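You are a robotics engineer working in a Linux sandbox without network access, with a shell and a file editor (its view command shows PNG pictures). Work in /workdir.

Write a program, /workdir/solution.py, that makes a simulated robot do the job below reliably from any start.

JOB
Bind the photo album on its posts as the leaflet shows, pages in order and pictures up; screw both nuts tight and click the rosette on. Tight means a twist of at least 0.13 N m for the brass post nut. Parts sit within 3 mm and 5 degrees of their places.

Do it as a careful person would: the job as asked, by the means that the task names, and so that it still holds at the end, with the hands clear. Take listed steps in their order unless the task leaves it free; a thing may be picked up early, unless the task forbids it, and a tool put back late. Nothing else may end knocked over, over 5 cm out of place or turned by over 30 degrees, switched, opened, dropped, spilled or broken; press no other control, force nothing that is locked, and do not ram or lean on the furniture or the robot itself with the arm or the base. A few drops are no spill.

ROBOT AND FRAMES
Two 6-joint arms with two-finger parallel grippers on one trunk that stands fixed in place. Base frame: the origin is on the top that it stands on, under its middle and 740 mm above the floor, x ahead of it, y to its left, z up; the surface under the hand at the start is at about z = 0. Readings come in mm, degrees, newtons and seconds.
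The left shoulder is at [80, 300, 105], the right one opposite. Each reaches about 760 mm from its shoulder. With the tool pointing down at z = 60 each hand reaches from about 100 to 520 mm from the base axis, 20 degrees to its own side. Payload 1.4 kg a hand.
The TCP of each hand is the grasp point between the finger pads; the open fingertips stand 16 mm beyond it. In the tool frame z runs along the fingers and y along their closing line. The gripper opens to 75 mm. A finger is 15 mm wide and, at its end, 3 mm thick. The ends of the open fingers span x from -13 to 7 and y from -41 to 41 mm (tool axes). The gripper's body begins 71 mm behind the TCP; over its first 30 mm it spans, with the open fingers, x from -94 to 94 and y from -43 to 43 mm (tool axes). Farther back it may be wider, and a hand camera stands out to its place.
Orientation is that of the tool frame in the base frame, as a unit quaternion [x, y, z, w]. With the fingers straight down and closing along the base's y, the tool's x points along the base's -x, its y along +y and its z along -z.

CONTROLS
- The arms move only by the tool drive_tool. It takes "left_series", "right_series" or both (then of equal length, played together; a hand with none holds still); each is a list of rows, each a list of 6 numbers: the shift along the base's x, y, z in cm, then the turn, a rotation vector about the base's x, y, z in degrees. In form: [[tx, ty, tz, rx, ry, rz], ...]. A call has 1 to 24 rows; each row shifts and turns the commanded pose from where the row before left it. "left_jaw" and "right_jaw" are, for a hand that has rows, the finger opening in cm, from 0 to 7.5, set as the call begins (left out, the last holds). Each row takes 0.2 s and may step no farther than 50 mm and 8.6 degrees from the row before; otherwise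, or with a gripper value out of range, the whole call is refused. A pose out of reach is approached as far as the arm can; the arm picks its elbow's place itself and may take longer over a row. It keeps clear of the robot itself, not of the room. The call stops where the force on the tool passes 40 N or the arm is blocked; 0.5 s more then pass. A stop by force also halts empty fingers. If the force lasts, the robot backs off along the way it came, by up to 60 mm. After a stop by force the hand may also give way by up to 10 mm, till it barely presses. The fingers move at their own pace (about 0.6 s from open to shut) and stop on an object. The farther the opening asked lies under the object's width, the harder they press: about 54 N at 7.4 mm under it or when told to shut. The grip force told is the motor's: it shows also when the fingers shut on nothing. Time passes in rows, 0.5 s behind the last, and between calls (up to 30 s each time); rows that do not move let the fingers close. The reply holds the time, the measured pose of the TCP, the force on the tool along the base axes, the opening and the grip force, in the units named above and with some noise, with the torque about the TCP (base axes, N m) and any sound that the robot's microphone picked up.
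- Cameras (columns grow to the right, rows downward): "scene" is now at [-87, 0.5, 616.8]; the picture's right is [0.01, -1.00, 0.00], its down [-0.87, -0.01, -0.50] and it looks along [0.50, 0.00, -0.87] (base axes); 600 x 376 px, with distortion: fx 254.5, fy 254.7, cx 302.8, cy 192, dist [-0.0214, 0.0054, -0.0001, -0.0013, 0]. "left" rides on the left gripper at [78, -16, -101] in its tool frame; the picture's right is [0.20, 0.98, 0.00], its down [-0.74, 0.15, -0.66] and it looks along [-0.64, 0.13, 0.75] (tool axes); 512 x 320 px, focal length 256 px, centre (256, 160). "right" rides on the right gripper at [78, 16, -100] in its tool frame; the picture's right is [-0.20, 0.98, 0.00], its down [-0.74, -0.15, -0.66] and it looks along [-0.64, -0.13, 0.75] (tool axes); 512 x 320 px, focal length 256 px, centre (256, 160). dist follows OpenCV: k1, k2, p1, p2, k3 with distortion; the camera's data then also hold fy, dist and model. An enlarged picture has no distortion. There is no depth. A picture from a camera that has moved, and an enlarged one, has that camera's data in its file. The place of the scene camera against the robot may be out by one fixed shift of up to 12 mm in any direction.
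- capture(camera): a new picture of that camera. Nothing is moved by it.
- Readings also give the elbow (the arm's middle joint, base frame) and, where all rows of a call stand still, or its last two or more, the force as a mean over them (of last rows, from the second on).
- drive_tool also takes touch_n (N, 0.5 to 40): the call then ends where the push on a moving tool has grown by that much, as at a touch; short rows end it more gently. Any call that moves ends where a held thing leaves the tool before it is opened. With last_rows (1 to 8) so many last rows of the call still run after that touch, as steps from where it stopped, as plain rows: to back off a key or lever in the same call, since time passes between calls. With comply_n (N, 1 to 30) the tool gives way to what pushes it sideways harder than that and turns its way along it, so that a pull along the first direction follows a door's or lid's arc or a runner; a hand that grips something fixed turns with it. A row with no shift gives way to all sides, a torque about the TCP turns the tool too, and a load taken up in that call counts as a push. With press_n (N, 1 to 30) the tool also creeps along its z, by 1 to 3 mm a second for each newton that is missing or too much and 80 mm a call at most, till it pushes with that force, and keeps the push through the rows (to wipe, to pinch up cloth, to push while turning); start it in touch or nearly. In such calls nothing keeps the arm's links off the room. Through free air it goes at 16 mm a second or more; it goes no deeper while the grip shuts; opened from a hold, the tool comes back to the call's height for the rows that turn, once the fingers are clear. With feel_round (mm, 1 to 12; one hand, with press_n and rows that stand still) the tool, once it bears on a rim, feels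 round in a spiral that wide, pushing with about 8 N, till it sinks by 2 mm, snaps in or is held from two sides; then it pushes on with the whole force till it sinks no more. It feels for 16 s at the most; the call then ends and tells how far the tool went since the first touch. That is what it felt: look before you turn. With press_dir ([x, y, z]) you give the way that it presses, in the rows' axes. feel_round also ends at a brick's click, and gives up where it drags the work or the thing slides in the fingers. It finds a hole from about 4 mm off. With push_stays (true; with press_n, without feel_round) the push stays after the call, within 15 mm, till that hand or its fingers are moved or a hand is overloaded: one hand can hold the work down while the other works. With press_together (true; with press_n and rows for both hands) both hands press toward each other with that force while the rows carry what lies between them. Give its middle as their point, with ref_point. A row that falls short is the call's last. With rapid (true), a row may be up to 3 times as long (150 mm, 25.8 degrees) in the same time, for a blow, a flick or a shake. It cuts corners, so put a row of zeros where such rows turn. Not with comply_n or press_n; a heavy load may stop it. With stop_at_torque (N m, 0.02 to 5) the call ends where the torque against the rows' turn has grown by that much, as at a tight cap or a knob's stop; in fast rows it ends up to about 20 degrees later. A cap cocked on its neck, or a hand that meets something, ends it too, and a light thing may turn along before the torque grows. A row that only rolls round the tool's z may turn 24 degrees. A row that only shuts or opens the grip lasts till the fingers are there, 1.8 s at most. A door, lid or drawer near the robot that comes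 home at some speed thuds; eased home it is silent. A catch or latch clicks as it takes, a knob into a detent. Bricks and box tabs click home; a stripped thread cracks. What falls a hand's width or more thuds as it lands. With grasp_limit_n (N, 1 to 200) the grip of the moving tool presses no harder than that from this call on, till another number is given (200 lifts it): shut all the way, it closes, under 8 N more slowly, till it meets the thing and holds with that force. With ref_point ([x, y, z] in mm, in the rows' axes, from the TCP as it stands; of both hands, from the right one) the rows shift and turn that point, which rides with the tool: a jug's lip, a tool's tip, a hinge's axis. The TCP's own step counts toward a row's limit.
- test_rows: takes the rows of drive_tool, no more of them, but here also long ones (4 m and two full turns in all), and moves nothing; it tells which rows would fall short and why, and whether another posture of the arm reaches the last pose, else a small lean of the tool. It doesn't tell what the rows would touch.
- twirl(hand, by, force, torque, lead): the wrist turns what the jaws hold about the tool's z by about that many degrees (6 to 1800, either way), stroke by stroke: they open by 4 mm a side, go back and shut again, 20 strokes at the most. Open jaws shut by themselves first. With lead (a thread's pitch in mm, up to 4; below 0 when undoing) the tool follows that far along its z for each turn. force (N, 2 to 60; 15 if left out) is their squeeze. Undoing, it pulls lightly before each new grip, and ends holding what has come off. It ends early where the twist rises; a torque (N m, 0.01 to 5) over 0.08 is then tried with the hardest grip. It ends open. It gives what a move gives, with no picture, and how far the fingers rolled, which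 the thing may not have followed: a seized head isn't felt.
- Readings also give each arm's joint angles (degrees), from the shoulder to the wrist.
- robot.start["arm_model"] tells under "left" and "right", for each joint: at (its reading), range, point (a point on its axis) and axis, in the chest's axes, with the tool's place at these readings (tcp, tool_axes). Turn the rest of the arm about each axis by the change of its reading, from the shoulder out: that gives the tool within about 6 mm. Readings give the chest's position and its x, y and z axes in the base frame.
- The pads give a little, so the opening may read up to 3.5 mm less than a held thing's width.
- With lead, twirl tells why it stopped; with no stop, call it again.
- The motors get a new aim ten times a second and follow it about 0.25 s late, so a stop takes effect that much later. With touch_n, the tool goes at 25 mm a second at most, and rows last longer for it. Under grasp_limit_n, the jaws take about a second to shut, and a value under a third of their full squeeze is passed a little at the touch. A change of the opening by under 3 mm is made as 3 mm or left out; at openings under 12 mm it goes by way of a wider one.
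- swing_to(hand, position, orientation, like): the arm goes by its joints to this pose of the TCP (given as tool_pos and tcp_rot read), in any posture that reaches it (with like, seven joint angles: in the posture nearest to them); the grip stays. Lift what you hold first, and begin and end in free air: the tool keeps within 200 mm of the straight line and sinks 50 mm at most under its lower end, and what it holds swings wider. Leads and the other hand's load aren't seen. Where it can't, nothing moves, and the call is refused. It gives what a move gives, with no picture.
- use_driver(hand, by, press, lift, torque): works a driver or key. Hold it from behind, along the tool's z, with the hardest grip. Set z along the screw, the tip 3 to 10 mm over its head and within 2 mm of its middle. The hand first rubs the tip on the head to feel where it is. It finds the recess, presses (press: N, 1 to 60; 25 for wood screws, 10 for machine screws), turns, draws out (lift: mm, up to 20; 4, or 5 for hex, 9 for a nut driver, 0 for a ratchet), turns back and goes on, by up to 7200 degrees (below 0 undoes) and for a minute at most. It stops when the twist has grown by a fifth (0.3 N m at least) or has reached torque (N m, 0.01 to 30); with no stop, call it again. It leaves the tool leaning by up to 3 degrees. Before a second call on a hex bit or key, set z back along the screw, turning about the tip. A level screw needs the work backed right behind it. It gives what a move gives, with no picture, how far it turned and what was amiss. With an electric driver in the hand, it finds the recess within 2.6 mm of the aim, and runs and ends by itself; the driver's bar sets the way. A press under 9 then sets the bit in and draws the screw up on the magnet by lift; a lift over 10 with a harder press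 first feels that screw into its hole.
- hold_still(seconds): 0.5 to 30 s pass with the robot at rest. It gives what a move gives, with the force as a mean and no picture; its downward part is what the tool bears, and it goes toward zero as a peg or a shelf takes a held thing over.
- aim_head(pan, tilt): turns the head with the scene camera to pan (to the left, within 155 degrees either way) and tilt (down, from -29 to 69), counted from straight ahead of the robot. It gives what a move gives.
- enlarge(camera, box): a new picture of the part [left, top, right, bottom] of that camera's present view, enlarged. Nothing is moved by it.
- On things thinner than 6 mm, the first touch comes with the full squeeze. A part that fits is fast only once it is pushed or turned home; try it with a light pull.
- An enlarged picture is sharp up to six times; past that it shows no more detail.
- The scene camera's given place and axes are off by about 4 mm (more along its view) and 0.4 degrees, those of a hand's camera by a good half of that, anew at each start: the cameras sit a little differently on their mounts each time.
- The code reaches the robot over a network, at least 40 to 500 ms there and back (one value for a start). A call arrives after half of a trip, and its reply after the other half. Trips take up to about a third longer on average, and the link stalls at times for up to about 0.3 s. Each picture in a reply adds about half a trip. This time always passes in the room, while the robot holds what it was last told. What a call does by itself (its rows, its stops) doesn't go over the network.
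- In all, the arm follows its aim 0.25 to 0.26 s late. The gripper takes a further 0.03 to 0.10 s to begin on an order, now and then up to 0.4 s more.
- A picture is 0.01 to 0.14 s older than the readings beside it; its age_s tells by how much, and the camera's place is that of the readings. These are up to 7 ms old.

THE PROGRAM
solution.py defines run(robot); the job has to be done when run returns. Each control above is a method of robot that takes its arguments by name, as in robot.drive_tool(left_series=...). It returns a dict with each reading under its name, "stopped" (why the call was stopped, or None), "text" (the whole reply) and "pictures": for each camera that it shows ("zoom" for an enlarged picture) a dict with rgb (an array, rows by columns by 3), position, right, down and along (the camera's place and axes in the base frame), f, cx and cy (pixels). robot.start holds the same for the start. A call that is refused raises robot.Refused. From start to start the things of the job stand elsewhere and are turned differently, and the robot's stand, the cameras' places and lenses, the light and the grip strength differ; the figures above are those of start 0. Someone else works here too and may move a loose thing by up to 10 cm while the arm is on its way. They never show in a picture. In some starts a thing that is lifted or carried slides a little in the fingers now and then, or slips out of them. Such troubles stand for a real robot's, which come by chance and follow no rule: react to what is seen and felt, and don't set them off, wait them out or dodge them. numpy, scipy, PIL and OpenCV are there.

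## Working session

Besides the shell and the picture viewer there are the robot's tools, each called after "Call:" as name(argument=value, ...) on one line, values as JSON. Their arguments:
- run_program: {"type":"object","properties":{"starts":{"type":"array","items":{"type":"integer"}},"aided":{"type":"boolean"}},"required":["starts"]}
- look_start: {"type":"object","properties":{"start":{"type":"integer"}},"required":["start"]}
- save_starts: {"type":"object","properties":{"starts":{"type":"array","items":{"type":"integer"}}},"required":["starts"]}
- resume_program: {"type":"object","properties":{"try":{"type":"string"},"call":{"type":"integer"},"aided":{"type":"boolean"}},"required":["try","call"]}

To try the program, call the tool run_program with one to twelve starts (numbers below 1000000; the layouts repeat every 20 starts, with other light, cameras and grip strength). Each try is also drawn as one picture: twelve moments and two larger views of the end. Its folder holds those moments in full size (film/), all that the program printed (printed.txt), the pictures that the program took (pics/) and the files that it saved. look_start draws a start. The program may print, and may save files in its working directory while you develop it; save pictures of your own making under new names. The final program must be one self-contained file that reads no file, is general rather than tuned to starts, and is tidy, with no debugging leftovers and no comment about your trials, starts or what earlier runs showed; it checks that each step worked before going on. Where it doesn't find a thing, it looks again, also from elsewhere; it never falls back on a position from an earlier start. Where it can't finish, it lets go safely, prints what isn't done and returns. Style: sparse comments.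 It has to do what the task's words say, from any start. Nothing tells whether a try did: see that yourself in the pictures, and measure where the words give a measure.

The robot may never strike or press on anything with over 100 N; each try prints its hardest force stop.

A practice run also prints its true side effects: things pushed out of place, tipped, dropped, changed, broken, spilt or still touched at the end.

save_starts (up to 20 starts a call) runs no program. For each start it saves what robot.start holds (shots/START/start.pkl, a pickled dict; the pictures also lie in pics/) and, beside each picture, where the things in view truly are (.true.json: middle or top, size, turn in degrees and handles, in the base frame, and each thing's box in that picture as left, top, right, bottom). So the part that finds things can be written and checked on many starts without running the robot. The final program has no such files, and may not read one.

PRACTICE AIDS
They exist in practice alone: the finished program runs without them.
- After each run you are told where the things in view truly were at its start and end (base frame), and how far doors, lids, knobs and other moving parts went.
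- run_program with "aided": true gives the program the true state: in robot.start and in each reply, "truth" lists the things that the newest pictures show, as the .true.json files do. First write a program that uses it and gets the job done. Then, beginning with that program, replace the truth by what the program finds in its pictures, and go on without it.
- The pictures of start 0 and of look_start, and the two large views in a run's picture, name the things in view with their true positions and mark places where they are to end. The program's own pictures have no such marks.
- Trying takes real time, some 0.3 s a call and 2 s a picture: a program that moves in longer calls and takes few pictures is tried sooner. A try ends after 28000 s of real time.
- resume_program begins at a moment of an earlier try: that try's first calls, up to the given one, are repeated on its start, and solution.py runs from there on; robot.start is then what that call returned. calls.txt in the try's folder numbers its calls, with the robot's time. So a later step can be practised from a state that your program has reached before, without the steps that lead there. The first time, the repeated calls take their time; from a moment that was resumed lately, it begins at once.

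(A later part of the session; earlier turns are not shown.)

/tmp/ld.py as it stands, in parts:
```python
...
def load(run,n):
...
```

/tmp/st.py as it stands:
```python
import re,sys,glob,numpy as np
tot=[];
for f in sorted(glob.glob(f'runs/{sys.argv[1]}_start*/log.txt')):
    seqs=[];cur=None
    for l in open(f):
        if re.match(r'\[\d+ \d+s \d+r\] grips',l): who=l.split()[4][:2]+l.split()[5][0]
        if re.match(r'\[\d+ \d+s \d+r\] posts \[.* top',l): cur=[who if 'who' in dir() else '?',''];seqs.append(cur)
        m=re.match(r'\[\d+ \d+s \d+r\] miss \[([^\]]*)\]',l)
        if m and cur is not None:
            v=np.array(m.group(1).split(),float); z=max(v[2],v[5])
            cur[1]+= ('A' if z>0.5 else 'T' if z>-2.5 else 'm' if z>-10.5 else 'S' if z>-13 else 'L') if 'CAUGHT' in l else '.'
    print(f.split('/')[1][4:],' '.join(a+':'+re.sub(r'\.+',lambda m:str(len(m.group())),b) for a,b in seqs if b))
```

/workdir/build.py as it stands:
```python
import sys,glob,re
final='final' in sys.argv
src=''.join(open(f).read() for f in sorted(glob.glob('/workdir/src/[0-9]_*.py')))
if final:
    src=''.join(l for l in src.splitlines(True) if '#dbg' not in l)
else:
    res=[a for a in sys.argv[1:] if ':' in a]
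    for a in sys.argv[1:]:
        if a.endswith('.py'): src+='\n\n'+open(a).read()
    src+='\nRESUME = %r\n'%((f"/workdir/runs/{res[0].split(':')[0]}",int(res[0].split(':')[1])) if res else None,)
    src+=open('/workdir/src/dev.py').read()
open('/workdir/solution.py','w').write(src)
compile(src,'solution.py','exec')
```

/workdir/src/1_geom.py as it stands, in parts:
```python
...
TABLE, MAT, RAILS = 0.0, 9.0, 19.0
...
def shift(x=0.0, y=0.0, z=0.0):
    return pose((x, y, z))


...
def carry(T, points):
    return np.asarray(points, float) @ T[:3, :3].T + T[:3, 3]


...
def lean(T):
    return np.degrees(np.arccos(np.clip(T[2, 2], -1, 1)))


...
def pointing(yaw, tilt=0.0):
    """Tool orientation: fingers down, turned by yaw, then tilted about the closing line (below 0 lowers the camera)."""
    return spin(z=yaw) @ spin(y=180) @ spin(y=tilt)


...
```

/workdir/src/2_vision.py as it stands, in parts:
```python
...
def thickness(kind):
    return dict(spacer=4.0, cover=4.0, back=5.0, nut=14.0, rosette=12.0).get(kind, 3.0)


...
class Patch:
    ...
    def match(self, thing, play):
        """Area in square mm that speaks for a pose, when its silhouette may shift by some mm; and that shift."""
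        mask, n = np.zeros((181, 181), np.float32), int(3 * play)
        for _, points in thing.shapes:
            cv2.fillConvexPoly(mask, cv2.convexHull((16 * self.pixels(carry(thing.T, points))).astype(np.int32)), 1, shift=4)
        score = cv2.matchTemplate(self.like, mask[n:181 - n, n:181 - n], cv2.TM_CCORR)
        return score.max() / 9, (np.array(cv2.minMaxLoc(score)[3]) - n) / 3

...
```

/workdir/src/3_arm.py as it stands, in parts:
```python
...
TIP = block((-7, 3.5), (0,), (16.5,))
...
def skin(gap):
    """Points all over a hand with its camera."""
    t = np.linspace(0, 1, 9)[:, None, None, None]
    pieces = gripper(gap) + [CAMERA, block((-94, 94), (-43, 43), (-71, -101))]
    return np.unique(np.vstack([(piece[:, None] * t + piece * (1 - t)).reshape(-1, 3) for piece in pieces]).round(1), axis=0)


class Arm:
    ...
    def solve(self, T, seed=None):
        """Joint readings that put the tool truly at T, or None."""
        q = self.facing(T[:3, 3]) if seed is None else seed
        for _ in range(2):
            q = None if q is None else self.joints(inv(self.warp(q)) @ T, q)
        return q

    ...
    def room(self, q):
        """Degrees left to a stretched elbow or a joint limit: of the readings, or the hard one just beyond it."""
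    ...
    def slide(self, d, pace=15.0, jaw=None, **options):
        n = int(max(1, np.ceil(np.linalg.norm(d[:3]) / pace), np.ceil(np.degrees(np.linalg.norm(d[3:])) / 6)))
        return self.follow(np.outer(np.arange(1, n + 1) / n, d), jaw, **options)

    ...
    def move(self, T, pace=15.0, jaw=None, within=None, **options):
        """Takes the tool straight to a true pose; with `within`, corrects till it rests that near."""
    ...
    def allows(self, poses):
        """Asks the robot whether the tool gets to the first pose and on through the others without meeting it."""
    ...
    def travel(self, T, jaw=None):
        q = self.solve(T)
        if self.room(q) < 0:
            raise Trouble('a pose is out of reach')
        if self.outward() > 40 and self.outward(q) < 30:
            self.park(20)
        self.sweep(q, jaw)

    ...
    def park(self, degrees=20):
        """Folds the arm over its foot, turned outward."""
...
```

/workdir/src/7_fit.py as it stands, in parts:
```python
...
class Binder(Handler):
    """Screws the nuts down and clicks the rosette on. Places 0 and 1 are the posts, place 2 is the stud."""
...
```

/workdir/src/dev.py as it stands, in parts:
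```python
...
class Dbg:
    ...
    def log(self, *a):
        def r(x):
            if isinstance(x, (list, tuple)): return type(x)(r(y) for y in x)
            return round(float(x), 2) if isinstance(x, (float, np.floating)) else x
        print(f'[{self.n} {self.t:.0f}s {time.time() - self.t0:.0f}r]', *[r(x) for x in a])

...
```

Call:
resume_program(try="042_start78", call=1094, aided=true)

```text
start 78: the program ran to its end; ended at 2312 s after 602 calls; force stops 0; side effects: none; picture: runs/045_start78/film.png
truly, at the start (base frame, mm): blue album page middle [341.0, 382.0, 23.0], turned -90.0 degrees; brown spacer strip middle [255.0, -8.0, 21.0], turned -90.0 degrees; yellow album page middle [515.0, -8.0, 23.0], turned -90.0 degrees; brown spacer strip middle [305.0, -8.0, 21.0], turned -90.0 degrees; pink album page middle [515.0, 382.0, 23.0], turned -90.0 degrees; brown spacer strip middle [355.0, -8.0, 21.0], turned -90.0 degrees; green album page middle [254.0, 382.0, 23.0], turned -90.0 degrees; brown spacer strip middle [455.0, 187.0, 21.0], turned -90.0 degrees; orange album page middle [428.0, -8.0, 23.0], turned -90.0 degrees; brown spacer strip middle [505.0, 187.0, 21.0], turned -90.0 degrees; teal front cover middle [428.0, 382.0, 24.0], turned -90.0 degrees; brass post nut middle [150.0, 266.0, 7.0], turned -58.0 degrees; brass post nut middle [156.0, -12.0, 7.0], turned 51.0 degrees; letter w block middle [418.0, -257.0, 21.0], turned -91.0 degrees; letter t block middle [344.0, -257.0, 21.0], turned -87.0 degrees; letter n block middle [492.0, -257.0, 21.0], turned -95.0 degrees
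truly, at the end (base frame, mm): blue album page middle [352.0, 186.0, 17.0], turned -91.0 degrees; yellow album page middle [352.0, 186.0, 24.0], turned -90.0 degrees; pink album page middle [352.0, 186.0, 31.0], turned -90.0 degrees; green album page middle [352.0, 186.0, 38.0], turned -90.0 degrees; orange album page middle [353.0, 186.0, 45.0], turned -90.0 degrees; teal front cover middle [353.0, 187.0, 54.0], turned -90.0 degrees; brass post nut middle [372.0, 236.0, 61.0], turned -21.0 degrees; brass post nut middle [372.0, 136.0, 61.0], turned 69.0 degrees; red rosette stud middle [210.0, 170.0, 15.0], turned -4.0 degrees; iron chase middle [350.0, -417.0, 17.0], turned -90.0 degrees; letter o block middle [270.0, -257.0, 21.0], turned -96.0 degrees; green project board middle [380.0, -417.0, 9.0], turned -90.0 degrees; letter t block middle [344.0, -257.0, 21.0], turned -87.0 degrees; red ribbon spool middle [254.0, 539.0, 32.0], turned 0.0 degrees; letter w block middle [418.0, -257.0, 21.0], turned -91.0 degrees; letter k block middle [270.0, -182.0, 21.0], turned -85.0 degrees
the row's line, as far along as the tool got"}
[1689 2300s 1009r] set down [ 1.04 -0.21 -0.01 -0.09  0.41  0.46] [0.4 0.2 1.9]
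Not done: the rosette.
 real 1017s
```

```bash
cd /workdir; grep -E "^\[|^Trouble|^While" runs/045_start78/log.txt | grep -v "TROUBLE\|SAVED\|axis\|evidence\|anchor" | cut -c1-250 | head -60; grep -hE "^Trouble|^While" runs/045_start78/log.txt;  python3 /tmp/st.py 042 | cut -c1-250
```

```text
[1112 1472s 15r]    round rosette [127.74 373.58  14.56] [ 0. -0.  1.] (27, 0.9) 111.81
[1239 1472s 56r] plan rosette [120.33 377.08   6.  ] [ 0. -0.  1.] left (-12.57, 12, -10) 2.79 10.0 7 (array([256.91,  86.  ,  34.29]), 240.0)
[1241 1519s 59r]    round rosette [118.43 375.09   5.75] [ 0. -0.  1.] (62, 0.78) 315.52
[1243 1522s 61r]    round rosette [119.72 375.41   6.46] [ 0. -0.  1.] (56, 0.74) 282.44
[1246 1526s 63r] at grip [-0.27 -0.27  2.11  0.13  0.05  0.3 ] [ 5.6 -2.2 20.4]
[1247 1529s 65r] gripped rosette 27.4 [ 6.4  2.5 16.1]
[1249 1532s 67r]    reply left stopped in row 5 (left hand): the held thing left the tool; the commanded pose is now the measured one {'stopped in row 5 (left hand)': 'the held thing left the tool; the commanded pose is now the measured one'}
Trouble with the rosette: the rosette part slipped out of the fingers.
[1256 1538s 72r]    round rosette [162.66 399.9   13.26] [ 0.98 -0.21 -0.  ] (18, 0.34) 103.19
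[1269 1557s 83r]    round rosette [166.39 397.51  17.07] [-0.  0. -1.] (35, 0.88) 183.29
[1279 1557s 95r] plan rosette [158.41 403.35   6.  ] [-0.  0. -1.] left (74.43, 0, 0) 0.5 0.0 7 (array([222.95, 187.24,  28.5 ]), 240.0)
[1281 1570s 97r]    round rosette [158.65 404.33   6.77] [-0.  0. -1.] (72, 1.0) 308.74
[1283 1572s 98r]    round rosette [158.39 403.88   7.32] [ 0.  0. -1.] (69, 1.0) 286.26
[1288 1579s 102r] at grip [-0.71 -0.6   0.31 -0.13  0.28 -0.12] [-1.9  2.4 15. ]
[1289 1580s 103r] gripped rosette 27.0 [ 0.1  2.8 15.6]
[1292 1584s 106r] holds 27.0 [-2.44  0.21 10.88] [-0.24 -0.13  0.91  1.27 -0.2   0.39] (48, 0.94)
[1295 1592s 113r] locate left 0 (93, 0.6)
[1295 1592s 113r] locate left 4 (93, 0.61)
[1298 1597s 118r] set down [ 0.15 -1.62 -0.91  0.05  0.07 -0.11] [-0.6 -0.2  4.9]
[1304 1607s 131r]    round rosette [225.1  184.02  13.57] [ 0.  0. -1.] (60, 1.0) 318.54
[1306 1607s 136r] plan rosette [224.38 183.63  15.  ] [ 0.  0. -1.] left (83.43, 38.0, 0) 0.39 -38.0 7 (array([227.49, 195.09,  33.01]), 240.0)
[1308 1615s 138r]    round rosette [222.21 182.1   15.75] [-0. -0. -1.] (77, 1.0) 317.15
[1310 1617s 140r]    round rosette [222.12 181.84  15.74] [-0. -0. -1.] (73, 1.0) 318.5
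[1312 1621s 142r] at grip [ 0.46  0.28  2.55 -0.28 -0.14 -0.04] [ 0.9  2.5 12.4]
[1313 1623s 147r] gripped rosette 27.0 [ 2.1  2.6 11.8]
[1316 1626s 152r] holds 27.0 [-6.7   0.39 13.73] [-0.08  2.44 -0.41  0.    0.06 -0.58] (57, 0.98)
[1319 1634s 159r] locate left 0 (14, 0.16)
[1319 1634s 159r] locate left 4 (8, 0.17)
[1322 1639s 162r] set down [ 0.37  0.06 -1.15  0.04  0.22 -0.08] [-1.4 -0.2  0.4]
[1328 1649s 168r]    round rosette [218.88 164.56  14.14] [ 0.  0. -1.] (61, 1.0) 316.86
[1330 1649s 174r] plan rosette [218.45 164.35  15.  ] [ 0.  0. -1.] left (89.42, 38.0, 0) 0.39 -38.0 7 (array([227.49, 195.09,  33.01]), 240.0)
[1332 1657s 176r]    round rosette [217.44 163.21  15.92] [-0.  0. -1.] (71, 1.0) 318.24
[1334 1660s 178r]    round rosette [217.52 162.83  15.77] [-0.  0. -1.] (67, 1.0) 318.06
[1337 1665s 183r] at grip [-0.61 -0.01  1.53 -0.3   0.45 -0.17] [-4.   3.1 19. ]
[1338 1671s 200r] gripped rosette 31.5 [-6.9  5.7 16.1]
[1340 1674s 208r] short left 8.05 1.83 [ 0.9  0.6 -2.3]
[1343 1678s 211r]    round rosette [217.29 164.35  14.45] [ 0.  0. -1.] (61, 1.0) 316.3
[1346 1678s 216r] plan rosette [217.02 164.22  15.  ] [ 0.  0. -1.] left (215.42, 38.0, 0) 0.39 -38.0 7 (array([227.49, 195.09,  33.01]), 240.0)
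[1349 1690s 220r]    round rosette [215.96 163.93  17.33] [-0.  0. -1.] (58, 1.0) 316.69
[1351 1692s 221r]    round rosette [216.58 164.18  16.44] [ 0. -0. -1.] (54, 1.0) 319.02
[1356 1700s 234r] at grip [ 0.69  0.65  1.27  0.13 -0.17 -0.32] [-0.3 -2.5  3. ]
[1357 1702s 241r] gripped rosette 27.0 [-0.3  0.1  3.2]
[1360 1705s 247r] holds 27.0 [-7.74  0.28 12.38] [-1.75 -1.62 -0.94 -0.13 -0.12  0.39] (38, 0.95)
[1362 1709s 250r] locate left 0 (10, 0.14)
[1362 1709s 250r] locate left 4 (7, 0.13)
[1365 1714s 254r] set down [-0.33 -0.16 -1.09 -0.22 -0.34 -0.13] [-0.6  0.1  1.7]
[1371 1724s 261r]    round rosette [209.39 175.42  14.  ] [ 0.  0. -1.] (62, 1.0) 307.21
[1373 1724s 267r] plan rosette [208.91 175.16  15.  ] [ 0.  0. -1.] left (278.43, -38.0, 0) 0.7 38.0 7 (array([218.14, 178.9 ,  35.18]), 240.0)
[1376 1735s 270r]    round rosette [207.93 174.1   16.84] [ 0. -0. -1.] (51, 0.73) 229.81
[1378 1738s 271r] at grip [ 0.32 -0.34  0.7  -0.08 -0.23 -0.31] [-0.4  1.2  1.4]
[1379 1740s 273r] gripped rosette 27.0 [-0.4 -0.2 -0.2]
[1382 1743s 275r] holds 27.0 [ 1.26  0.32 11.18] [ 0.09  1.57  0.75 -3.16 -0.44  0.37] (25, 0.57)
[1384 1747s 279r] locate left 0 (152, 0.75)
[1384 1747s 279r] cam left miss [-1.19 -1.63  0.74 -0.49  0.07  0.08] sd [0.77 1.29 1.13]
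[1387 1753s 284r] set down [-0.73 -0.6  -1.82  0.22 -0.28 -0.01] [0.6 0.3 2. ]
[1394 1764s 293r]    round rosette [231.86 203.16  14.94] [ 0.  0. -1.] (60, 1.0) 317.15
[1396 1764s 298r] plan rosette [231.82 203.14  15.  ] [ 0.  0. -1.] left (86.43, 38.0, 0) 0.39 -38.0 7 (array([227.49, 195.09,  33.01]), 240.0)
[1398 1772s 301r]    round rosette [230.46 202.3   15.96] [ 0. -0. -1.] (74, 1.0) 317.43
[1400 1774s 302r]    round rosette [230.68 202.44  15.91] [ 0. -0. -1.] (69, 1.0) 318.9
[1402 1778s 305r] at grip [-0.02  0.63  2.17 -0.17  0.06  0.12] [ 3.6  3.8 12.7]
Trouble with the rosette: the rosette part slipped out of the fingers.
Trouble with the rosette: the left arm does not get where it should.
Trouble with the rosette: the left arm does not get where it should.
Trouble with the rosette: the left arm does not get where it should.
Trouble with the rosette: the left arm does not get where it should.
Trouble with the rosette: the left arm does not get where it should.
start60 bll:4S4 spr:9 yer:4S2L spr:11 pil:8 spr:10 grl:5S3 spl:4T2T2T2T3 orr:6 spl:6 col:5m1S2
start61 bll:16
start63 bll:4S4 spr:7m4 yer:4T3S4 spr:7S3 pil:6S3 spr:5S3 grl:6 spl:4S3 orr:7 spl:6T3 col:5S2
start68 bll:8 spl:5S4 yer:9S4 spl:7L pil:6S2L spl:7 grl:7 spl:8 orl:7 spl:5 col:5
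start70 bll:9 spl:5S1S12 yel:7 spl:9 pil:8 spl:8 grl:6 spl:6T3 orl:6m5L spl:5S2 col:5S1S1S1S1S1S1m1S
start71 bll:4L4 spr:12 yer:9 spr:11T1T5 pil:7 spr:9S3 grl:6 spl:11 orr:6T5 spl:2T2T3 col:5
start72 bll:10 spr:5T3T6 yer:4S4 spr:7 pil:9 spr:6m2m2S3 grl:6S3 spl:6 orr:5m4 spl:5 col:6
start73 bll:8 spr:9L yer:15L spr:5S3L pil:7 spr:8 grl:7 spl:6L orr:5T4 spl:7 col:3A6
start75 bll:7 spr:9 yer:10L spr:5 pil:7 spr:6S4 grl:6 spl:5S2 orr:9 spl:5 col:5m2
start76 bll:8 spr:4S5 yer:8 spr:8 pil:4S3 spr:7 grl:15 spl:6 orr:5L spl:6 col:5m2
start78 bll:6S5 spl:9 yer:5S5 spl:9 pil:4m4 spl:4T8 grl:9S3 spl:4S2 orl:5 spl:8S2 col:4m1m1m1m1m1m1m1m1m1m col:5 col:4m1S1S1m1m1S1m1S
start79 bll:7 spl:7 yer:8 spl:8 pil:4S3 spl:4S3 grl:6 spl:4S2 orl:6 spl:3m5 col:4m1m1m1m1S1S1m1m1S
```

```bash
cd /workdir && python3 - <<'E'
import pickle,re,glob,numpy as np
r=pickle.load(open('/workdir/runs/045_start78/rec.pkl','rb'))
for i in (1246,1288,1312,1337,1402):
    c=r[i][2];F=np.array(c['left_force']);t=np.array(c['left_torque'])*1000
    print(i,c['left_tool_pos'],F,t,'lever',np.round(np.cross(F,t)/(F@F)))
for f in sorted(glob.glob('runs/042_start*/log.txt')):
    out=[]
    for l in open(f):
        m=re.match(r'\[\d+ \d+s \d+r\] grips (\w+) (\w+) \S+ \[([^\]]*)\] (\S+) (\S+)',l)
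        if m: g=m
        m=re.match(r'\[\d+ \d+s \d+r\] at grip \[([^\]]*)\]',l)
        if m: a=float(m.group(1).split()[2])
        m=re.match(r'\[\d+ \d+s \d+r\] in hand \[([^\]]*)\]',l)
        if m: out.append('%s%s%s:%.1f'%(g.group(1)[:2],g.group(2)[0],'' if g.group(1)!='cover' else '(t%s y%s at%.1f)'%(g.group(5),g.group(3).split()[1],a),float(m.group(1).split()[2])))
    print(f[14:16],' '.join(out))
E
grep -B3 -A0 -E "^Trouble with the rosette: the left" runs/045_start78/log.txt | cut -c1-330 | head -12
```

```text
1246 [127.1, 379.5, 20.4] [ 5.6 -2.2 20.4] [ 430. -240. -190.] lever [12. 22. -1.]
1288 [162.9, 411.5, 17.5] [-1.9  2.4 15. ] [-120. -200.   10.] lever [13. -8.  3.]
1312 [228.5, 191.6, 29.7] [ 0.9  2.5 12.4] [1170.  250. -380.] lever [-25.  92. -17.]
1337 [221.5, 171.9, 29.6] [-4.   3.1 19. ] [2140. -430.  570.] lever [ 26. 111. -13.]
1402 [235.7, 212.5, 29.1] [ 3.6  3.8 12.7] [1320.  330. -410.] lever [-30.  97. -20.]
60 bll:1.1 spr:1.1 yer:2.3 spr:0.3 pil:-0.4 spr:1.2 grl:0.2 spl:-0.1 orr:0.6 spl:1.7 col(t0.0 y1.75 at-0.6):3.5
61 bll:1.3 bll:-0.0 bll:0.2
63 bll:-0.3 spr:0.3 yer:-0.1 spr:1.7 pil:0.5 spr:0.3 grl:-0.2 spl:-1.7 orr:0.3 spl:0.7 col(t0.0 y1.75 at-0.9):3.7
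68 bll:-0.2 spl:-0.5 yer:1.1 spl:-0.3 pil:-0.6 spl:-1.5 grl:-0.3 spl:-0.0 orl:0.4 spl:0.0 col(t0.0 y1.75 at-0.1):1.7
70 bll:-0.2 spl:0.3 yel:0.7 spl:-1.9 pil:-0.2 spl:-2.2 grl:-4.0 spl:-2.0 orl:-0.2 spl:-0.1 col(t0.0 y1.75 at-0.4):2.4
71 bll:0.9 spr:0.6 yer:0.2 spr:2.5 pil:0.9 spr:2.2 grl:0.5 spl:0.5 orr:0.3 spl:1.6 col(t0.0 y1.75 at-0.5):2.7
72 bll:0.2 spr:1.6 yer:2.0 spr:1.1 pil:-0.2 spr:1.6 grl:-0.5 spl:-0.7 orr:-0.2 spl:1.1 col(t0.0 y1.75 at-0.8):2.4
73 bll:0.3 spr:0.7 yer:-0.1 spr:1.8 pil:2.7 spr:1.1 grl:0.6 spl:-0.2 orr:1.2 spl:2.0 col(t0.0 y1.75 at-0.2):3.1
75 bll:1.4 spr:1.4 yer:0.4 spr:0.5 pil:1.2 spr:0.5 grl:0.0 spl:0.0 orr:0.1 spl:-0.3 col(t0.0 y1.75 at-0.8):1.8
76 bll:0.6 spr:2.0 yer:3.9 spr:0.1 pil:1.6 spr:1.1 grl:0.7 spl:-0.5 orr:0.6 spl:0.7 col(t0.0 y1.75 at-0.5):3.0
78 bll:0.5 spl:0.4 yer:0.1 spl:-0.9 pil:0.1 spl:-0.2 grl:0.1 spl:1.4 orl:1.6 spl:0.5 col(t0.0 y1.75 at0.1):2.6 col(t0.0 y1.75 at0.1):-0.7 col(t0.0 y1.75 at-0.3):3.4
79 bll:0.2 spl:-1.5 yer:-0.3 spl:-1.5 pil:-0.3 spl:0.2 grl:-0.2 spl:0.2 orl:-0.4 spl:-0.4 col(t0.0 y1.75 at0.0):1.8
[1446 1861s 416r] short left 50.99 98.65 [-0.6  0.1 -0.6]
[1447 1862s 417r]    reply left None {'left hand out of reach, approached as far as the arm can': "row 1 (row 1: the arm would meet the robot's body; short by 1.0 mm and 3.0 degrees)"}
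[1447 1862s 417r] short left 50.99 98.65 [-1.7  0.3 -0.2]
Trouble with the rosette: the left arm does not get where it should.
--
[1528 2004s 585r] short left 51.35 96.91 [1.2 0.6 0.1]
[1529 2005s 586r]    reply left None {'left hand out of reach, approached as far as the arm can': "row 1 (row 1: the arm would meet the robot's body; short by 2.0 mm and 3.0 degrees)"}
[1529 2005s 586r] short left 51.35 96.91 [1.4 1.4 0.5]
Trouble with the rosette: the left arm does not get where it should.
--
[1533 2010s 589r] short left 222.53 91.95 [2.5 0.1 0.1]
[1534 2011s 589r]    reply left None {'left hand out of reach, approached as far as the arm can': "row 1 (row 1: the arm would meet the robot's body; short by 6.0 mm and 3.0 degrees)"}
```

```bash
cd /workdir && python3 - <<'E'
import pickle,re,glob,numpy as np
for s in (78,70,79,60,63,75):
    r=pickle.load(open(f'/workdir/runs/042_start{s}/rec.pkl','rb'));on=False;prev=None;print('start',s)
    k=0
    for l in open(f'/workdir/runs/042_start{s}/log.txt'):
        m=re.match(r'\[\d+ \d+s \d+r\] grips (\w+) (\w+)',l)
        if m: kind,side=m.groups()
        m=re.match(r'\[(\d+) \d+s \d+r\] miss \[([^\]]*)\]',l)
        if m and 'CAUGHT' in l and (kind=='cover' or s==78):
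            n=int(m.group(1));c=r[n-2][2];F=np.array(c[side+'_force']);t=np.array(c[side+'_torque'])*1000
            v=np.array(m.group(2).split(),float)
            tz=[(x['centre'][2],x['tilt']) for x in r[n][2]['truth'] if 'front cover' in x['name']] if kind=='cover' else ''
            k+=1
            if k<12:print(' ',kind,n,v[[2,5]],F,'lever',np.round([-t[1]/F[2],t[0]/F[2]]),tz)
E
grep -h -E "hanging (0|6)\.0" runs/042_start7[89]/log.txt | awk '{print $5,$6,$7,$8,$9}' | sed -n '17,26p'
```

```text
start 78
  blue 88 [-11.76 -15.54] [-0.9 -0.3  4.9] lever [ 12. -43.] 
  yellow 193 [-11.35 -11.14] [2.5 3.  4.6] lever [ 11. -17.] 
  pink 296 [-2.7  -2.57] [ 0.5 -0.5  0.1] lever [-100.  200.] 
  spacer 349 [-2.54 -2.43] [ 0.2 -0.9  0.7] lever [-71.  14.] 
  green 423 [-11.38 -11.49] [-2.   0.3  8.7] lever [ 20. -18.] 
  spacer 470 [-12.14 -12.03] [ 1.2 -1.4 12.4] lever [ -3. -11.] 
  spacer 561 [-11.04 -11.58] [ 2.4 -1.5 10.4] lever [ -8. -13.] 
  cover 603 [ -9.58 -10.07] [-1.  -1.  11.8] lever [ 14. -21.] [(58.0, 0)]
  cover 609 [ -9.8  -12.23] [ 1.2 -1.4 11.8] lever [ 14. -24.] [(57.0, 1)]
  cover 615 [-10.13 -11.54] [ 1.1 -0.6 10. ] lever [ 23. -10.] [(57.0, 1)]
  cover 621 [ -9.97 -12.02] [ 0.  -1.   9.1] lever [20. -9.] [(57.0, 1)]
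start 70
  cover 646 [-13.49 -12.32] [-0.3 -0.7  8.2] lever [ 23. -15.] [(55.0, 1)]
  cover 652 [-12.3  -13.13] [-1.4 -0.1  3.4] lever [ 29. -21.] [(56.0, 1)]
  cover 658 [-12.96 -12.62] [ 1.2 -0.6  7.3] lever [ 23. -11.] [(56.0, 1)]
  cover 664 [-12.85 -12.7 ] [-0.5 -0.6  5.4] lever [ 22. -17.] [(56.0, 1)]
  cover 670 [-13.71 -10.89] [ 0.2 -0.4  5.9] lever [  5. -24.] [(56.0, 2)]
  cover 676 [-12.5  -12.29] [-1.5 -0.4  6.9] lever [30. -7.] [(56.0, 1)]
  cover 682 [-13.59 -10.39] [ 1.3 -2.1  6.1] lever [23. 34.] [(56.0, 2)]
  cover 688 [-12.72 -11.26] [ 1.2 -1.1  9.3] lever [29. -6.] [(56.0, 1)]
start 79
  cover 523 [ -9.42 -13.68] [-2.1 -0.2 10.6] lever [ -1. -16.] [(56.0, 2)]
  cover 529 [-13.28 -10.3 ] [ 0.9 -4.   8.9] lever [-3. 16.] [(56.0, 2)]
  cover 535 [ -9.47 -10.01] [ 0.2 -3.2 12.5] lever [9. 6.] [(58.0, 0)]
  cover 541 [ -9.6 -10.2] [ 0.4 -3.3 14.3] lever [10. -6.] [(58.0, 0)]
  cover 547 [-13.44 -10.79] [-2.   0.8  4.9] lever [  8. -27.] [(56.0, 2)]
  cover 553 [-13.46 -11.69] [-1.2  1.5  3.5] lever [ 26. -11.] [(56.0, 2)]
  cover 559 [ -9.57 -10.09] [-1.4 -0.5  9.7] lever [12. -7.] [(58.0, 0)]
  cover 565 [ -9.56 -10.1 ] [ 0.  -2.5 13.6] lever [11. -3.] [(58.0, 0)]
  cover 571 [-12.6  -12.43] [ 1.1 -0.9  5.7] lever [16. -4.] [(56.0, 1)]
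start 60
  cover 587 [ -9.96 -10.64] [-0.2 -3.1 13.8] lever [20. -4.] [(58.0, 0)]
  cover 593 [-11.15 -11.4 ] [ 0.3 -1.2  6.7] lever [ 18. -13.] [(57.0, 1)]
start 63
  cover 590 [-11.68 -11.54] [ 1.7 -2.8  9.4] lever [20. -4.] [(57.0, 1)]
start 75
  cover 538 [ -9.18 -13.38] [-0.8  1.   4.7] lever [  9. -28.] [(56.0, 2)]
0.0 [ 0.55 -0.46 0.05
6.0 [ 0.35 -0.49 0.34
0.0 [-0.03 -0.37 0.45 -0.11
6.0 [-0.15 -0.42 0.59 -0.16
0.0 [-0.04 -0.49 1.21 -0.1
6.0 [-0.09 -0.51 1.27 -0.12
0.0 [ 0.97 -0.65 0.66
6.0 [ 0.93 -0.67 0.72
0.0 [ 0.99 -0.68 -0.38
6.0 [ 0.65 -0.81 0.09
```

```bash
cd /workdir && python3 - <<'E'
import pickle,re,glob,numpy as np,collections
D=collections.defaultdict(list)
for f in glob.glob('/workdir/runs/042_start*/log.txt'):
    for l in open(f):
        m=re.match(r'\[\d+ \d+s \d+r\] grips (\w+) (\w+)',l)
        if m: kind,side=m.groups();n=len([1])
        m=re.match(r'\[\d+ \d+s \d+r\] hanging -?0.0 \[([^\]]*)\] \[\((\d+), ([\d.]+)\), \((\d+), ([\d.]+)',l)
        if m and float(m.group(3))>0.5: D[kind].append(np.r_[np.array(m.group(1).split(),float),float(m.group(3)),float(m.group(5))])
for k,v in D.items(): print(k,len(v),np.round(np.median(v,0),2),np.round(np.std(v,0)[:3],2))
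S=collections.defaultdict(list)
for f in glob.glob('/workdir/runs/042_start*/log.txt'):
    for m in re.finditer(r'shows (\w+) (\d+) ([\d.]+)',open(f).read()): S[m.group(1)].append(float(m.group(3)))
for k,v in S.items(): print(k,np.round(np.sort(v)[:8],2))
E
grep -n "STUD\|SHOULDER\|POST_TOP\|RAILS" src/1_geom.py; python3 - <<'E'
import json,glob
f=glob.glob('/workdir/shots/0/pics/*scene*.true.json') or glob.glob('/workdir/shots/*/pics/*scene*.true.json')
t=json.load(open(f[0]));t=t if isinstance(t,list) else list(t.values())[0]
for x in t:
    if any(w in x['name'] for w in('cover','blue','spacer')):print({k:x[k] for k in x if k in('name','size','centre')})
E
```

```text
blue 12 [-0.12 -0.09  0.72  0.22  0.14  0.14  0.96  0.76] [0.47 0.63 0.78]
spacer 54 [-0.14 -0.09  0.22  0.02 -0.14 -0.04  0.88  0.63] [0.64 0.5  0.41]
yellow 11 [ 0.12  0.18  0.33 -0.08 -0.22 -0.01  0.96  0.84] [0.31 0.61 0.25]
pink 11 [-0.1   0.11  0.38  0.    0.11 -0.06  0.96  0.83] [0.35 0.56 0.11]
green 11 [ 0.06  0.21  0.28 -0.08 -0.01 -0.16  0.96  0.83] [0.66 0.46 0.16]
orange 11 [-0.21  0.29  0.12 -0.06 -0.02  0.14  0.92  0.82] [0.64 0.49 0.79]
cover 11 [-0.16  0.34  1.25 -0.18 -0.87  0.18  0.84  0.68] [0.37 0.61 0.14]
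blue [0.91 0.91 0.91 0.91 0.91 0.91 0.91 0.91]
spacer [0.87 0.88 0.88 0.88 0.9  0.9  0.9  0.9 ]
yellow [0.79 0.79 0.79 0.82 0.82 0.91 0.91 0.91]
pink [0.89 0.89 0.89 0.89 0.89 0.89 0.89 0.9 ]
green [0.88 0.88 0.91 0.91 0.91 0.91 0.91 0.91]
orange [0.77 0.81 0.82 0.84 0.84 0.84 0.84 0.86]
cover [0.88 0.9  0.9  0.91 0.91 0.91 0.91 0.91]
14:TABLE, MAT, RAILS = 0.0, 9.0, 19.0
16:POST_TOP, SHOULDER = 56.0, 44.5
17:STUD, STUD_HEIGHT = np.array([-7.0, 0.0]), 6.0Traceback (most recent call last):
  File "<stdin>", line 4, in <module>
TypeError: 'float' object is not iterable
```

```bash
cd /workdir && sed -i "s/dict(spacer=4.0, cover=4.0, back=5.0/dict(spacer=4.0, cover=5.0, back=5.0/" src/2_vision.py && cat > /tmp/x.py <<'E'
def work(self):
    arm=self.arms[0]
    self.arms[1].park(); arm.park()
    for yaw,tilt,gap in ((90,0,40),(90,30,40),(90,38,40),(90,46,40),(90,56,40),(-90,0,40),(-90,-38,40),(-90,-48,40),(-90,-56,40),(-90,-64,40)):
        T=shift(235,170,110)@pointing(yaw,tilt)
        if arm.room(arm.solve(T))<1 or arm.room(arm.solve(shift(z=-70)@T))<1 or not arm.allows([T,shift(z=-70)@T]): print('no',yaw,tilt);continue
        arm.travel(T,gap)
        low=carry(T,skin(gap))[:,2].min()
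        arm.move(shift(z=MAT+28-low)@T,within=1.5)
        f0=arm.force.copy()
        r=arm.slide(np.r_[0,0,-60,0,0,0],pace=3,touch_n=6)
        F=np.array(r['left_force']);t=np.array(r['left_torque'])*1000
        print(yaw,tilt,'real tilt',round(180-lean(arm.T),1),'tcp over mat',round(arm.T[2,3]-MAT,1),'tip',round(carry(arm.T,TIP)[:,2].min()-MAT,1),F,np.round([-t[1]/F[2],t[0]/F[2]]),(r['stopped'] or '')[:40])
        arm.move(T)
    arm.park()
Binder.work=work
E
python3 build.py 042_start78:1094 /tmp/x.py; grep -h " plan nut" runs/04[12]_*/log.txt | grep -E "38" | cut -c1-150 | head
```

```text
[761 1014s 1456r] plan nut [138.11 135.37   9.5 ] [-0.  0.  1.] left 300 0 0 None 0 True
[902 1305s 2013r] plan nut [180.08 236.37  10.2 ] [-1.   -0.05 -0.  ] left 2.99 -30 1.85 38.0 2 (array([254.54, 137.15,  30.35]), 90.0)
[946 1380s 2063r] plan nut [260.22 171.3   19.25] [ 0.54  0.84 -0.  ] left 237.0 -38.0 0 38.0 0 (array([254.54, 135.35,  29.41]), 90.0)
[815 997s 1726r] plan nut [ 207.84 -147.84   18.5 ] [0. 0. 1.] right 45 0 0 0.0 0 (array([227.96,  38.19,  29.  ]), 330.0)
[839 1040s 1763r] plan nut [229.28  38.12  18.5 ] [0. 0. 1.] left 45 0 0 None 0 True
[814 752s 1104r] plan nut [216.79 137.22  13.5 ] [-0. -0. -1.] right 90 -38.0 0 38.0 0 True
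[815 752s 1105r] plan nut [216.79 137.22  13.5 ] [-0. -0. -1.] right 60 -38.0 0 38.0 1 True
[816 752s 1107r] plan nut [216.79 137.22  13.5 ] [-0. -0. -1.] right 120 -38.0 0 38.0 2 True
[817 752s 1108r] plan nut [216.79 137.22  13.5 ] [-0. -0. -1.] right 30 -38.0 0 38.0 3 True
[819 752s 1109r] plan nut [216.79 137.22  13.5 ] [-0. -0. -1.] left 210 38.0 0 -38.0 4 (array([224.08, 152.39,  28.64]), 240.0)
```

Call:
resume_program(try="042_start78", call=1094, aided=true)

```text
start 78: the program ran to its end; ended at 1555 s after 59 calls; force stops 0; side effects: none; picture: runs/046_start78/film.png
truly, at the start (base frame, mm): blue album page middle [341.0, 382.0, 23.0], turned -90.0 degrees; brown spacer strip middle [255.0, -8.0, 21.0], turned -90.0 degrees; yellow album page middle [515.0, -8.0, 23.0], turned -90.0 degrees; brown spacer strip middle [305.0, -8.0, 21.0], turned -90.0 degrees; pink album page middle [515.0, 382.0, 23.0], turned -90.0 degrees; brown spacer strip middle [355.0, -8.0, 21.0], turned -90.0 degrees; green album page middle [254.0, 382.0, 23.0], turned -90.0 degrees; brown spacer strip middle [455.0, 187.0, 21.0], turned -90.0 degrees; orange album page middle [428.0, -8.0, 23.0], turned -90.0 degrees; brown spacer strip middle [505.0, 187.0, 21.0], turned -90.0 degrees; teal front cover middle [428.0, 382.0, 24.0], turned -90.0 degrees; brass post nut middle [150.0, 266.0, 7.0], turned -58.0 degrees; brass post nut middle [156.0, -12.0, 7.0], turned 51.0 degrees; letter w block middle [418.0, -257.0, 21.0], turned -91.0 degrees; letter t block middle [344.0, -257.0, 21.0], turned -87.0 degrees; letter n block middle [492.0, -257.0, 21.0], turned -95.0 degrees
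truly, at the end (base frame, mm): blue album page middle [349.0, 188.0, 17.0], turned -91.0 degrees; yellow album page middle [350.0, 188.0, 24.0], turned -91.0 degrees; pink album page middle [350.0, 188.0, 31.0], turned -90.0 degrees; green album page middle [350.0, 188.0, 38.0], turned -90.0 degrees; orange album page middle [351.0, 188.0, 45.0], turned -90.0 degrees; teal front cover middle [351.0, 189.0, 54.0], turned -90.0 degrees; brass post nut middle [370.0, 238.0, 61.0], turned -22.0 degrees; brass post nut middle [370.0, 138.0, 61.0], turned 68.0 degrees; iron chase middle [350.0, -417.0, 17.0], turned -90.0 degrees; letter o block middle [270.0, -257.0, 21.0], turned -96.0 degrees; green project board middle [380.0, -417.0, 9.0], turned -90.0 degrees; letter t block middle [344.0, -257.0, 21.0], turned -87.0 degrees; red ribbon spool middle [254.0, 539.0, 32.0], turned 0.0 degrees; yellow ribbon spool middle [171.0, 539.0, 32.0], turned 0.0 degrees; letter w block middle [418.0, -257.0, 21.0], turned -91.0 degrees; letter k block middle [270.0, -182.0, 21.0], turned -85.0 degrees
solution.py:1929: RuntimeWarning: divide by zero encountered in scalar divide
  print(yaw,tilt,'real tilt',round(180-lean(arm.T),1),'tcp over mat',round(arm.T[2,3]-MAT,1),'tip',round(carry(arm.T,TIP)[:,2].min()-MAT,1),F,np.round([-t[1]/F[2],t[0]/F[2]]),(r['stopped'] or '')[:40])
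as far along as the tool got"}
-90 -64 real tilt 64.0 tcp over mat 43.6 tip 33.2 [0.5 0.  0.6] [-117.  350.] stopped in row 15 (left hand): the force
 real 91s
```

```bash
cd /workdir && grep -v "reply" runs/046_start78/log.txt | cut -c1-160; grep reply runs/046_start78/log.txt | head -3 | cut -c1-420
```

```text
90 0 real tilt 0.4 tcp over mat 19.1 tip 2.6 [ 1.7 -1.   0.7] [-0. 43.] stopped in row 11 (left hand): the force
90 30 real tilt 30.7 tcp over mat 22.1 tip 4.4 [ 0.3  1.7 -0.3] [-67. 133.] stopped in row 11 (left hand): the force
90 38 real tilt 38.2 tcp over mat 21.5 tip 4.2 [1.7 2.3 1. ] [-20. 160.] stopped in row 11 (left hand): the force
90 46 real tilt 46.5 tcp over mat 36.7 tip 20.3 [1.1 2.  0. ] [-inf -inf] stopped in row 6 (left hand): the force 
90 56 real tilt 56.3 tcp over mat 53.7 tip 38.7 [1.6 2.8 2.6] [-50. 158.] stopped in row 7 (left hand): the force 
-90 0 real tilt 0.1 tcp over mat 18.9 tip 2.4 [ 0.4 -0.6  1.1] [-55.  -9.] stopped in row 11 (left hand): the force
-90 -38 real tilt 38.3 tcp over mat 17.3 tip 2.2 [2.4 0.3 0. ] [-inf -inf] stopped in row 11 (left hand): the force
-90 -48 real tilt 49.7 tcp over mat 15.5 tip 2.2 [ 0.1 -0.7 -2.2] [-5. 23.] stopped in row 15 (left hand): the force
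-90 -56 real tilt 56.4 tcp over mat 24.9 tip 12.8 [-0.5  0.4  1.3] [-15. -15.] stopped in row 17 (left hand): the force
-90 -64 real tilt 64.0 tcp over mat 43.6 tip 33.2 [0.5 0.  0.6] [-117.  350.] stopped in row 15 (left hand): the force
[1102 1463s 12r]    reply left stopped in row 11 (left hand): the force on the tool changed by as much as was asked; the commanded pose now lies on the row's line, as far along as the tool got {'stopped in row 11 (left hand)': "the force on the tool changed by as much as was asked; the commanded pose now lies on the row's line, as far along as the tool got"}
[1107 1472s 20r]    reply left stopped in row 11 (left hand): the force on the tool changed by as much as was asked; the commanded pose now lies on the row's line, as far along as the tool got {'stopped in row 11 (left hand)': "the force on the tool changed by as much as was asked; the commanded pose now lies on the row's line, as far along as the tool got"}
[1112 1481s 27r]    reply left stopped in row 11 (left hand): the force on the tool changed by as much as was asked; the commanded pose now lies on the row's line, as far along as the tool got {'stopped in row 11 (left hand)': "the force on the tool changed by as much as was asked; the commanded pose now lies on the row's line, as far along as the tool got"}
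```

```bash
cd /workdir && grep -E "^\[|^Trouble|^While" runs/045_start78/log.txt | grep -v "TROUBLE\|SAVED\|axis\|evidence\|anchor\|round ros\|locate" | cut -c1-210 | sed -n '/^\[14[23]/,$p' | grep -v "reply" | head -40; python3 - <<'E'
import pickle
r=pickle.load(open('/workdir/runs/045_start78/rec.pkl','rb'))
for i in list(range(1438,1456)):
    c=r[i]
    if c[0]=='drive_tool': print(i,len(c[1].get('left_series',[])),c[2]['left_tool_pos'],c[2]['left_joint angles'],c[2]['stopped'])
last=None
for i,c in enumerate(r):
    if i and c:
        t=[x['centre'] for x in c[2].get('truth',[]) if 'front cover' in x['name']]
        if t and t!=last: print(i,t);last=t
E
```

```text
[1420 1806s 340r] plan rosette [217.19 168.08  15.  ] [ 0.  0. -1.] left (89.43, 38.0, 0) 0.39 -38.0 7 (array([227.49, 195.09,  33.01]), 240.0)
[1426 1820s 347r] at grip [-1.81  0.86  1.95 -0.68  0.34  0.14] [-3.3  2.9 19.3]
[1427 1826s 367r] gripped rosette 31.9 [-6.4  6.3 15.2]
[1434 1833s 382r] plan rosette [217.32 167.95  15.  ] [ 0.  0. -1.] left (89.43, 38.0, 0) 0.39 -38.0 7 (array([227.49, 195.09,  33.01]), 240.0)
[1440 1847s 389r] at grip [ 1.06  0.27  2.68 -0.49  0.57  0.32] [-2.5  2.1 14. ]
[1441 1853s 407r] gripped rosette 29.3 [-7.9  3.1 14.1]
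[1444 1856s 412r] holds 27.0 [-6.37  0.36 14.22] [-0.31  1.58 -1.08 -0.06  0.15  0.08] (51, 0.98)
[1445 1860s 415r] short left 50.99 98.65 [-0.6  0.2 -0.8]
[1446 1861s 416r] short left 50.99 98.65 [-0.6  0.1 -0.6]
[1447 1862s 417r] short left 50.99 98.65 [-1.7  0.3 -0.2]
Trouble with the rosette: the left arm does not get where it should.
[1453 1874s 426r] set down [-1.08 -1.07  0.97 -0.25  0.15  0.21] [1.6 1.5 1.1]
[1456 1878s 437r] short left 8.08 2.3 [ 0.2 -0.1 -1.6]
[1461 1882s 445r] plan rosette [214.54 166.61  15.  ] [ 0.  0. -1.] left (209.43, 38.0, 0) 0.39 -38.0 7 (array([227.49, 195.09,  33.01]), 240.0)
[1471 1903s 464r] at grip [ 0.64  0.6   1.3   0.4  -0.46 -0.14] [-0.8 -1.6  6.5]
[1472 1905s 472r] gripped rosette 27.0 [-2.7 -0.4  4.5]
[1475 1908s 477r] holds 27.0 [-7.51  0.35 12.64] [-1.5  -1.23 -1.08 -0.1  -0.11  0.35] (39, 0.95)
[1480 1917s 485r] set down [-2.29  0.34 -2.33 -0.19 -0.02 -0.12] [0.1 0.4 1.2]
[1488 1927s 497r] plan rosette [214.31 168.99  15.  ] [ 0.  0. -1.] left (191.42, 38.0, 0) 0.39 -38.0 7 (array([227.49, 195.09,  33.01]), 240.0)
[1492 1941s 502r] short left 28.43 0.47 [ 0.2 -1.5  1. ]
[1494 1944s 504r] short left 26.1 0.48 [0.4 0.2 1.6]
[1498 1950s 517r] at grip [ 0.68 -0.63  0.91  0.   -0.49 -0.08] [ 0.4 -0.6  2.5]
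[1499 1952s 523r] gripped rosette 27.0 [-0.2  1.   3.2]
[1502 1955s 527r] holds 27.0 [-7.72  0.35 12.48] [-3.28 -1.02 -1.25 -0.14  0.11 -0.12] (43, 0.98)
[1507 1964s 534r] set down [ 0.98 -1.12 -2.17  0.05  0.02  0.22] [-0.2  0.6  0.9]
[1515 1974s 551r] plan rosette [212.19 170.87  15.  ] [ 0.  0. -1.] left (83.43, 38.0, 0) 0.39 -38.0 7 (array([227.49, 195.09,  33.01]), 240.0)
[1522 1990s 560r] at grip [-0.44 -0.28  1.91 -0.56 -0.01  0.02] [-2.7  2.5 18.9]
[1523 1996s 578r] gripped rosette 27.0 [-3.6  4.2 19.6]
[1526 1999s 582r] holds 27.0 [-6.96  0.39 14.24] [-0.27  0.65 -0.33 -0.06  0.15 -0.06] (59, 1.0)
[1527 2003s 584r] short left 51.3 97.05 [ 1.3  0.2 -1.7]
[1528 2004s 585r] short left 51.35 96.91 [1.2 0.6 0.1]
[1529 2005s 586r] short left 51.35 96.91 [1.4 1.4 0.5]
Trouble with the rosette: the left arm does not get where it should.
[1532 2009s 588r] short left 222.53 91.95 [1.2 0.3 0.2]
[1533 2010s 589r] short left 222.53 91.95 [2.5 0.1 0.1]
[1534 2011s 589r] short left 222.11 91.73 [-1.4 -0.9 -0.4]
Trouble with the rosette: the left arm does not get where it should.
[1540 2022s 597r] set down [ 0.4  -0.49 -0.11 -0.17  0.19  0.02] [-1.2  0.6  4.6]
[1548 2030s 613r] plan rosette [207.98 170.28  15.  ] [ 0.  0. -1.] left (83.43, 38.0, 0) 0.39 -38.0 7 (array([227.49, 195.09,  33.01]), 240.0)
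[1554 2044s 619r] at grip [-0.54  0.67  1.51 -0.31  0.46  0.18] [-2.5  5.7 19. ]
1439 4 [219.2, 176.7, 36.0] [-6.3, -12.7, 0.0, 154.0, 42.6, 50.1, 83.1] None
1440 4 [222.1, 176.4, 30.7] [-6.3, -10.4, 0.0, 154.1, 40.8, 49.8, 83.6] None
1441 2 [219.8, 176.3, 29.8] [-6.3, -10.5, 0.0, 154.4, 40.8, 49.9, 83.0] None
1442 4 [223.0, 176.3, 48.3] [-6.2, -14.3, 0.0, 151.7, 46.1, 50.0, 83.6] None
1443 4 [222.7, 176.9, 98.3] [-6.3, -20.9, 0.0, 143.4, 61.4, 50.0, 83.6] None
1445 24 [178.2, 198.8, 95.9] [2.8, -15.9, 0.0, 133.3, 70.2, 50.9, -16.3] None
1446 16 [178.2, 198.8, 95.9] [2.8, -15.9, 0.0, 133.3, 70.2, 50.9, -16.3] None
1447 16 [178.2, 198.8, 95.9] [2.8, -15.9, 0.0, 133.3, 70.2, 50.9, -16.3] None
1450 16 [217.9, 178.1, 95.9] [-7.1, -20.3, 0.0, 143.8, 62.3, 49.8, 81.2] None
1451 4 [221.2, 176.8, 47.8] [-6.6, -13.7, 0.0, 151.8, 46.8, 49.8, 83.0] None
1452 4 [219.7, 175.9, 37.1] [-6.3, -12.0, 0.0, 153.5, 43.2, 49.8, 83.1] None
1453 6 [218.7, 175.2, 31.8] [-6.1, -11.0, 0.0, 154.4, 41.3, 49.6, 83.4] stopped in row 5 (left hand): the force on the tool changed by as much as was asked; the commanded pose now lies on the row's line, as far along as the tool got
1454 2 [212.6, 174.8, 33.7] [-6.2, -11.0, 0.0, 154.2, 43.9, 49.6, 83.5] None
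1095 [[351.0, 189.0, 54.0]]
1338 [[351.0, 188.0, 54.0]]
1523 [[352.0, 188.0, 54.0]]
1598 [[352.0, 187.0, 54.0]]
1657 [[353.0, 187.0, 54.0]]
```

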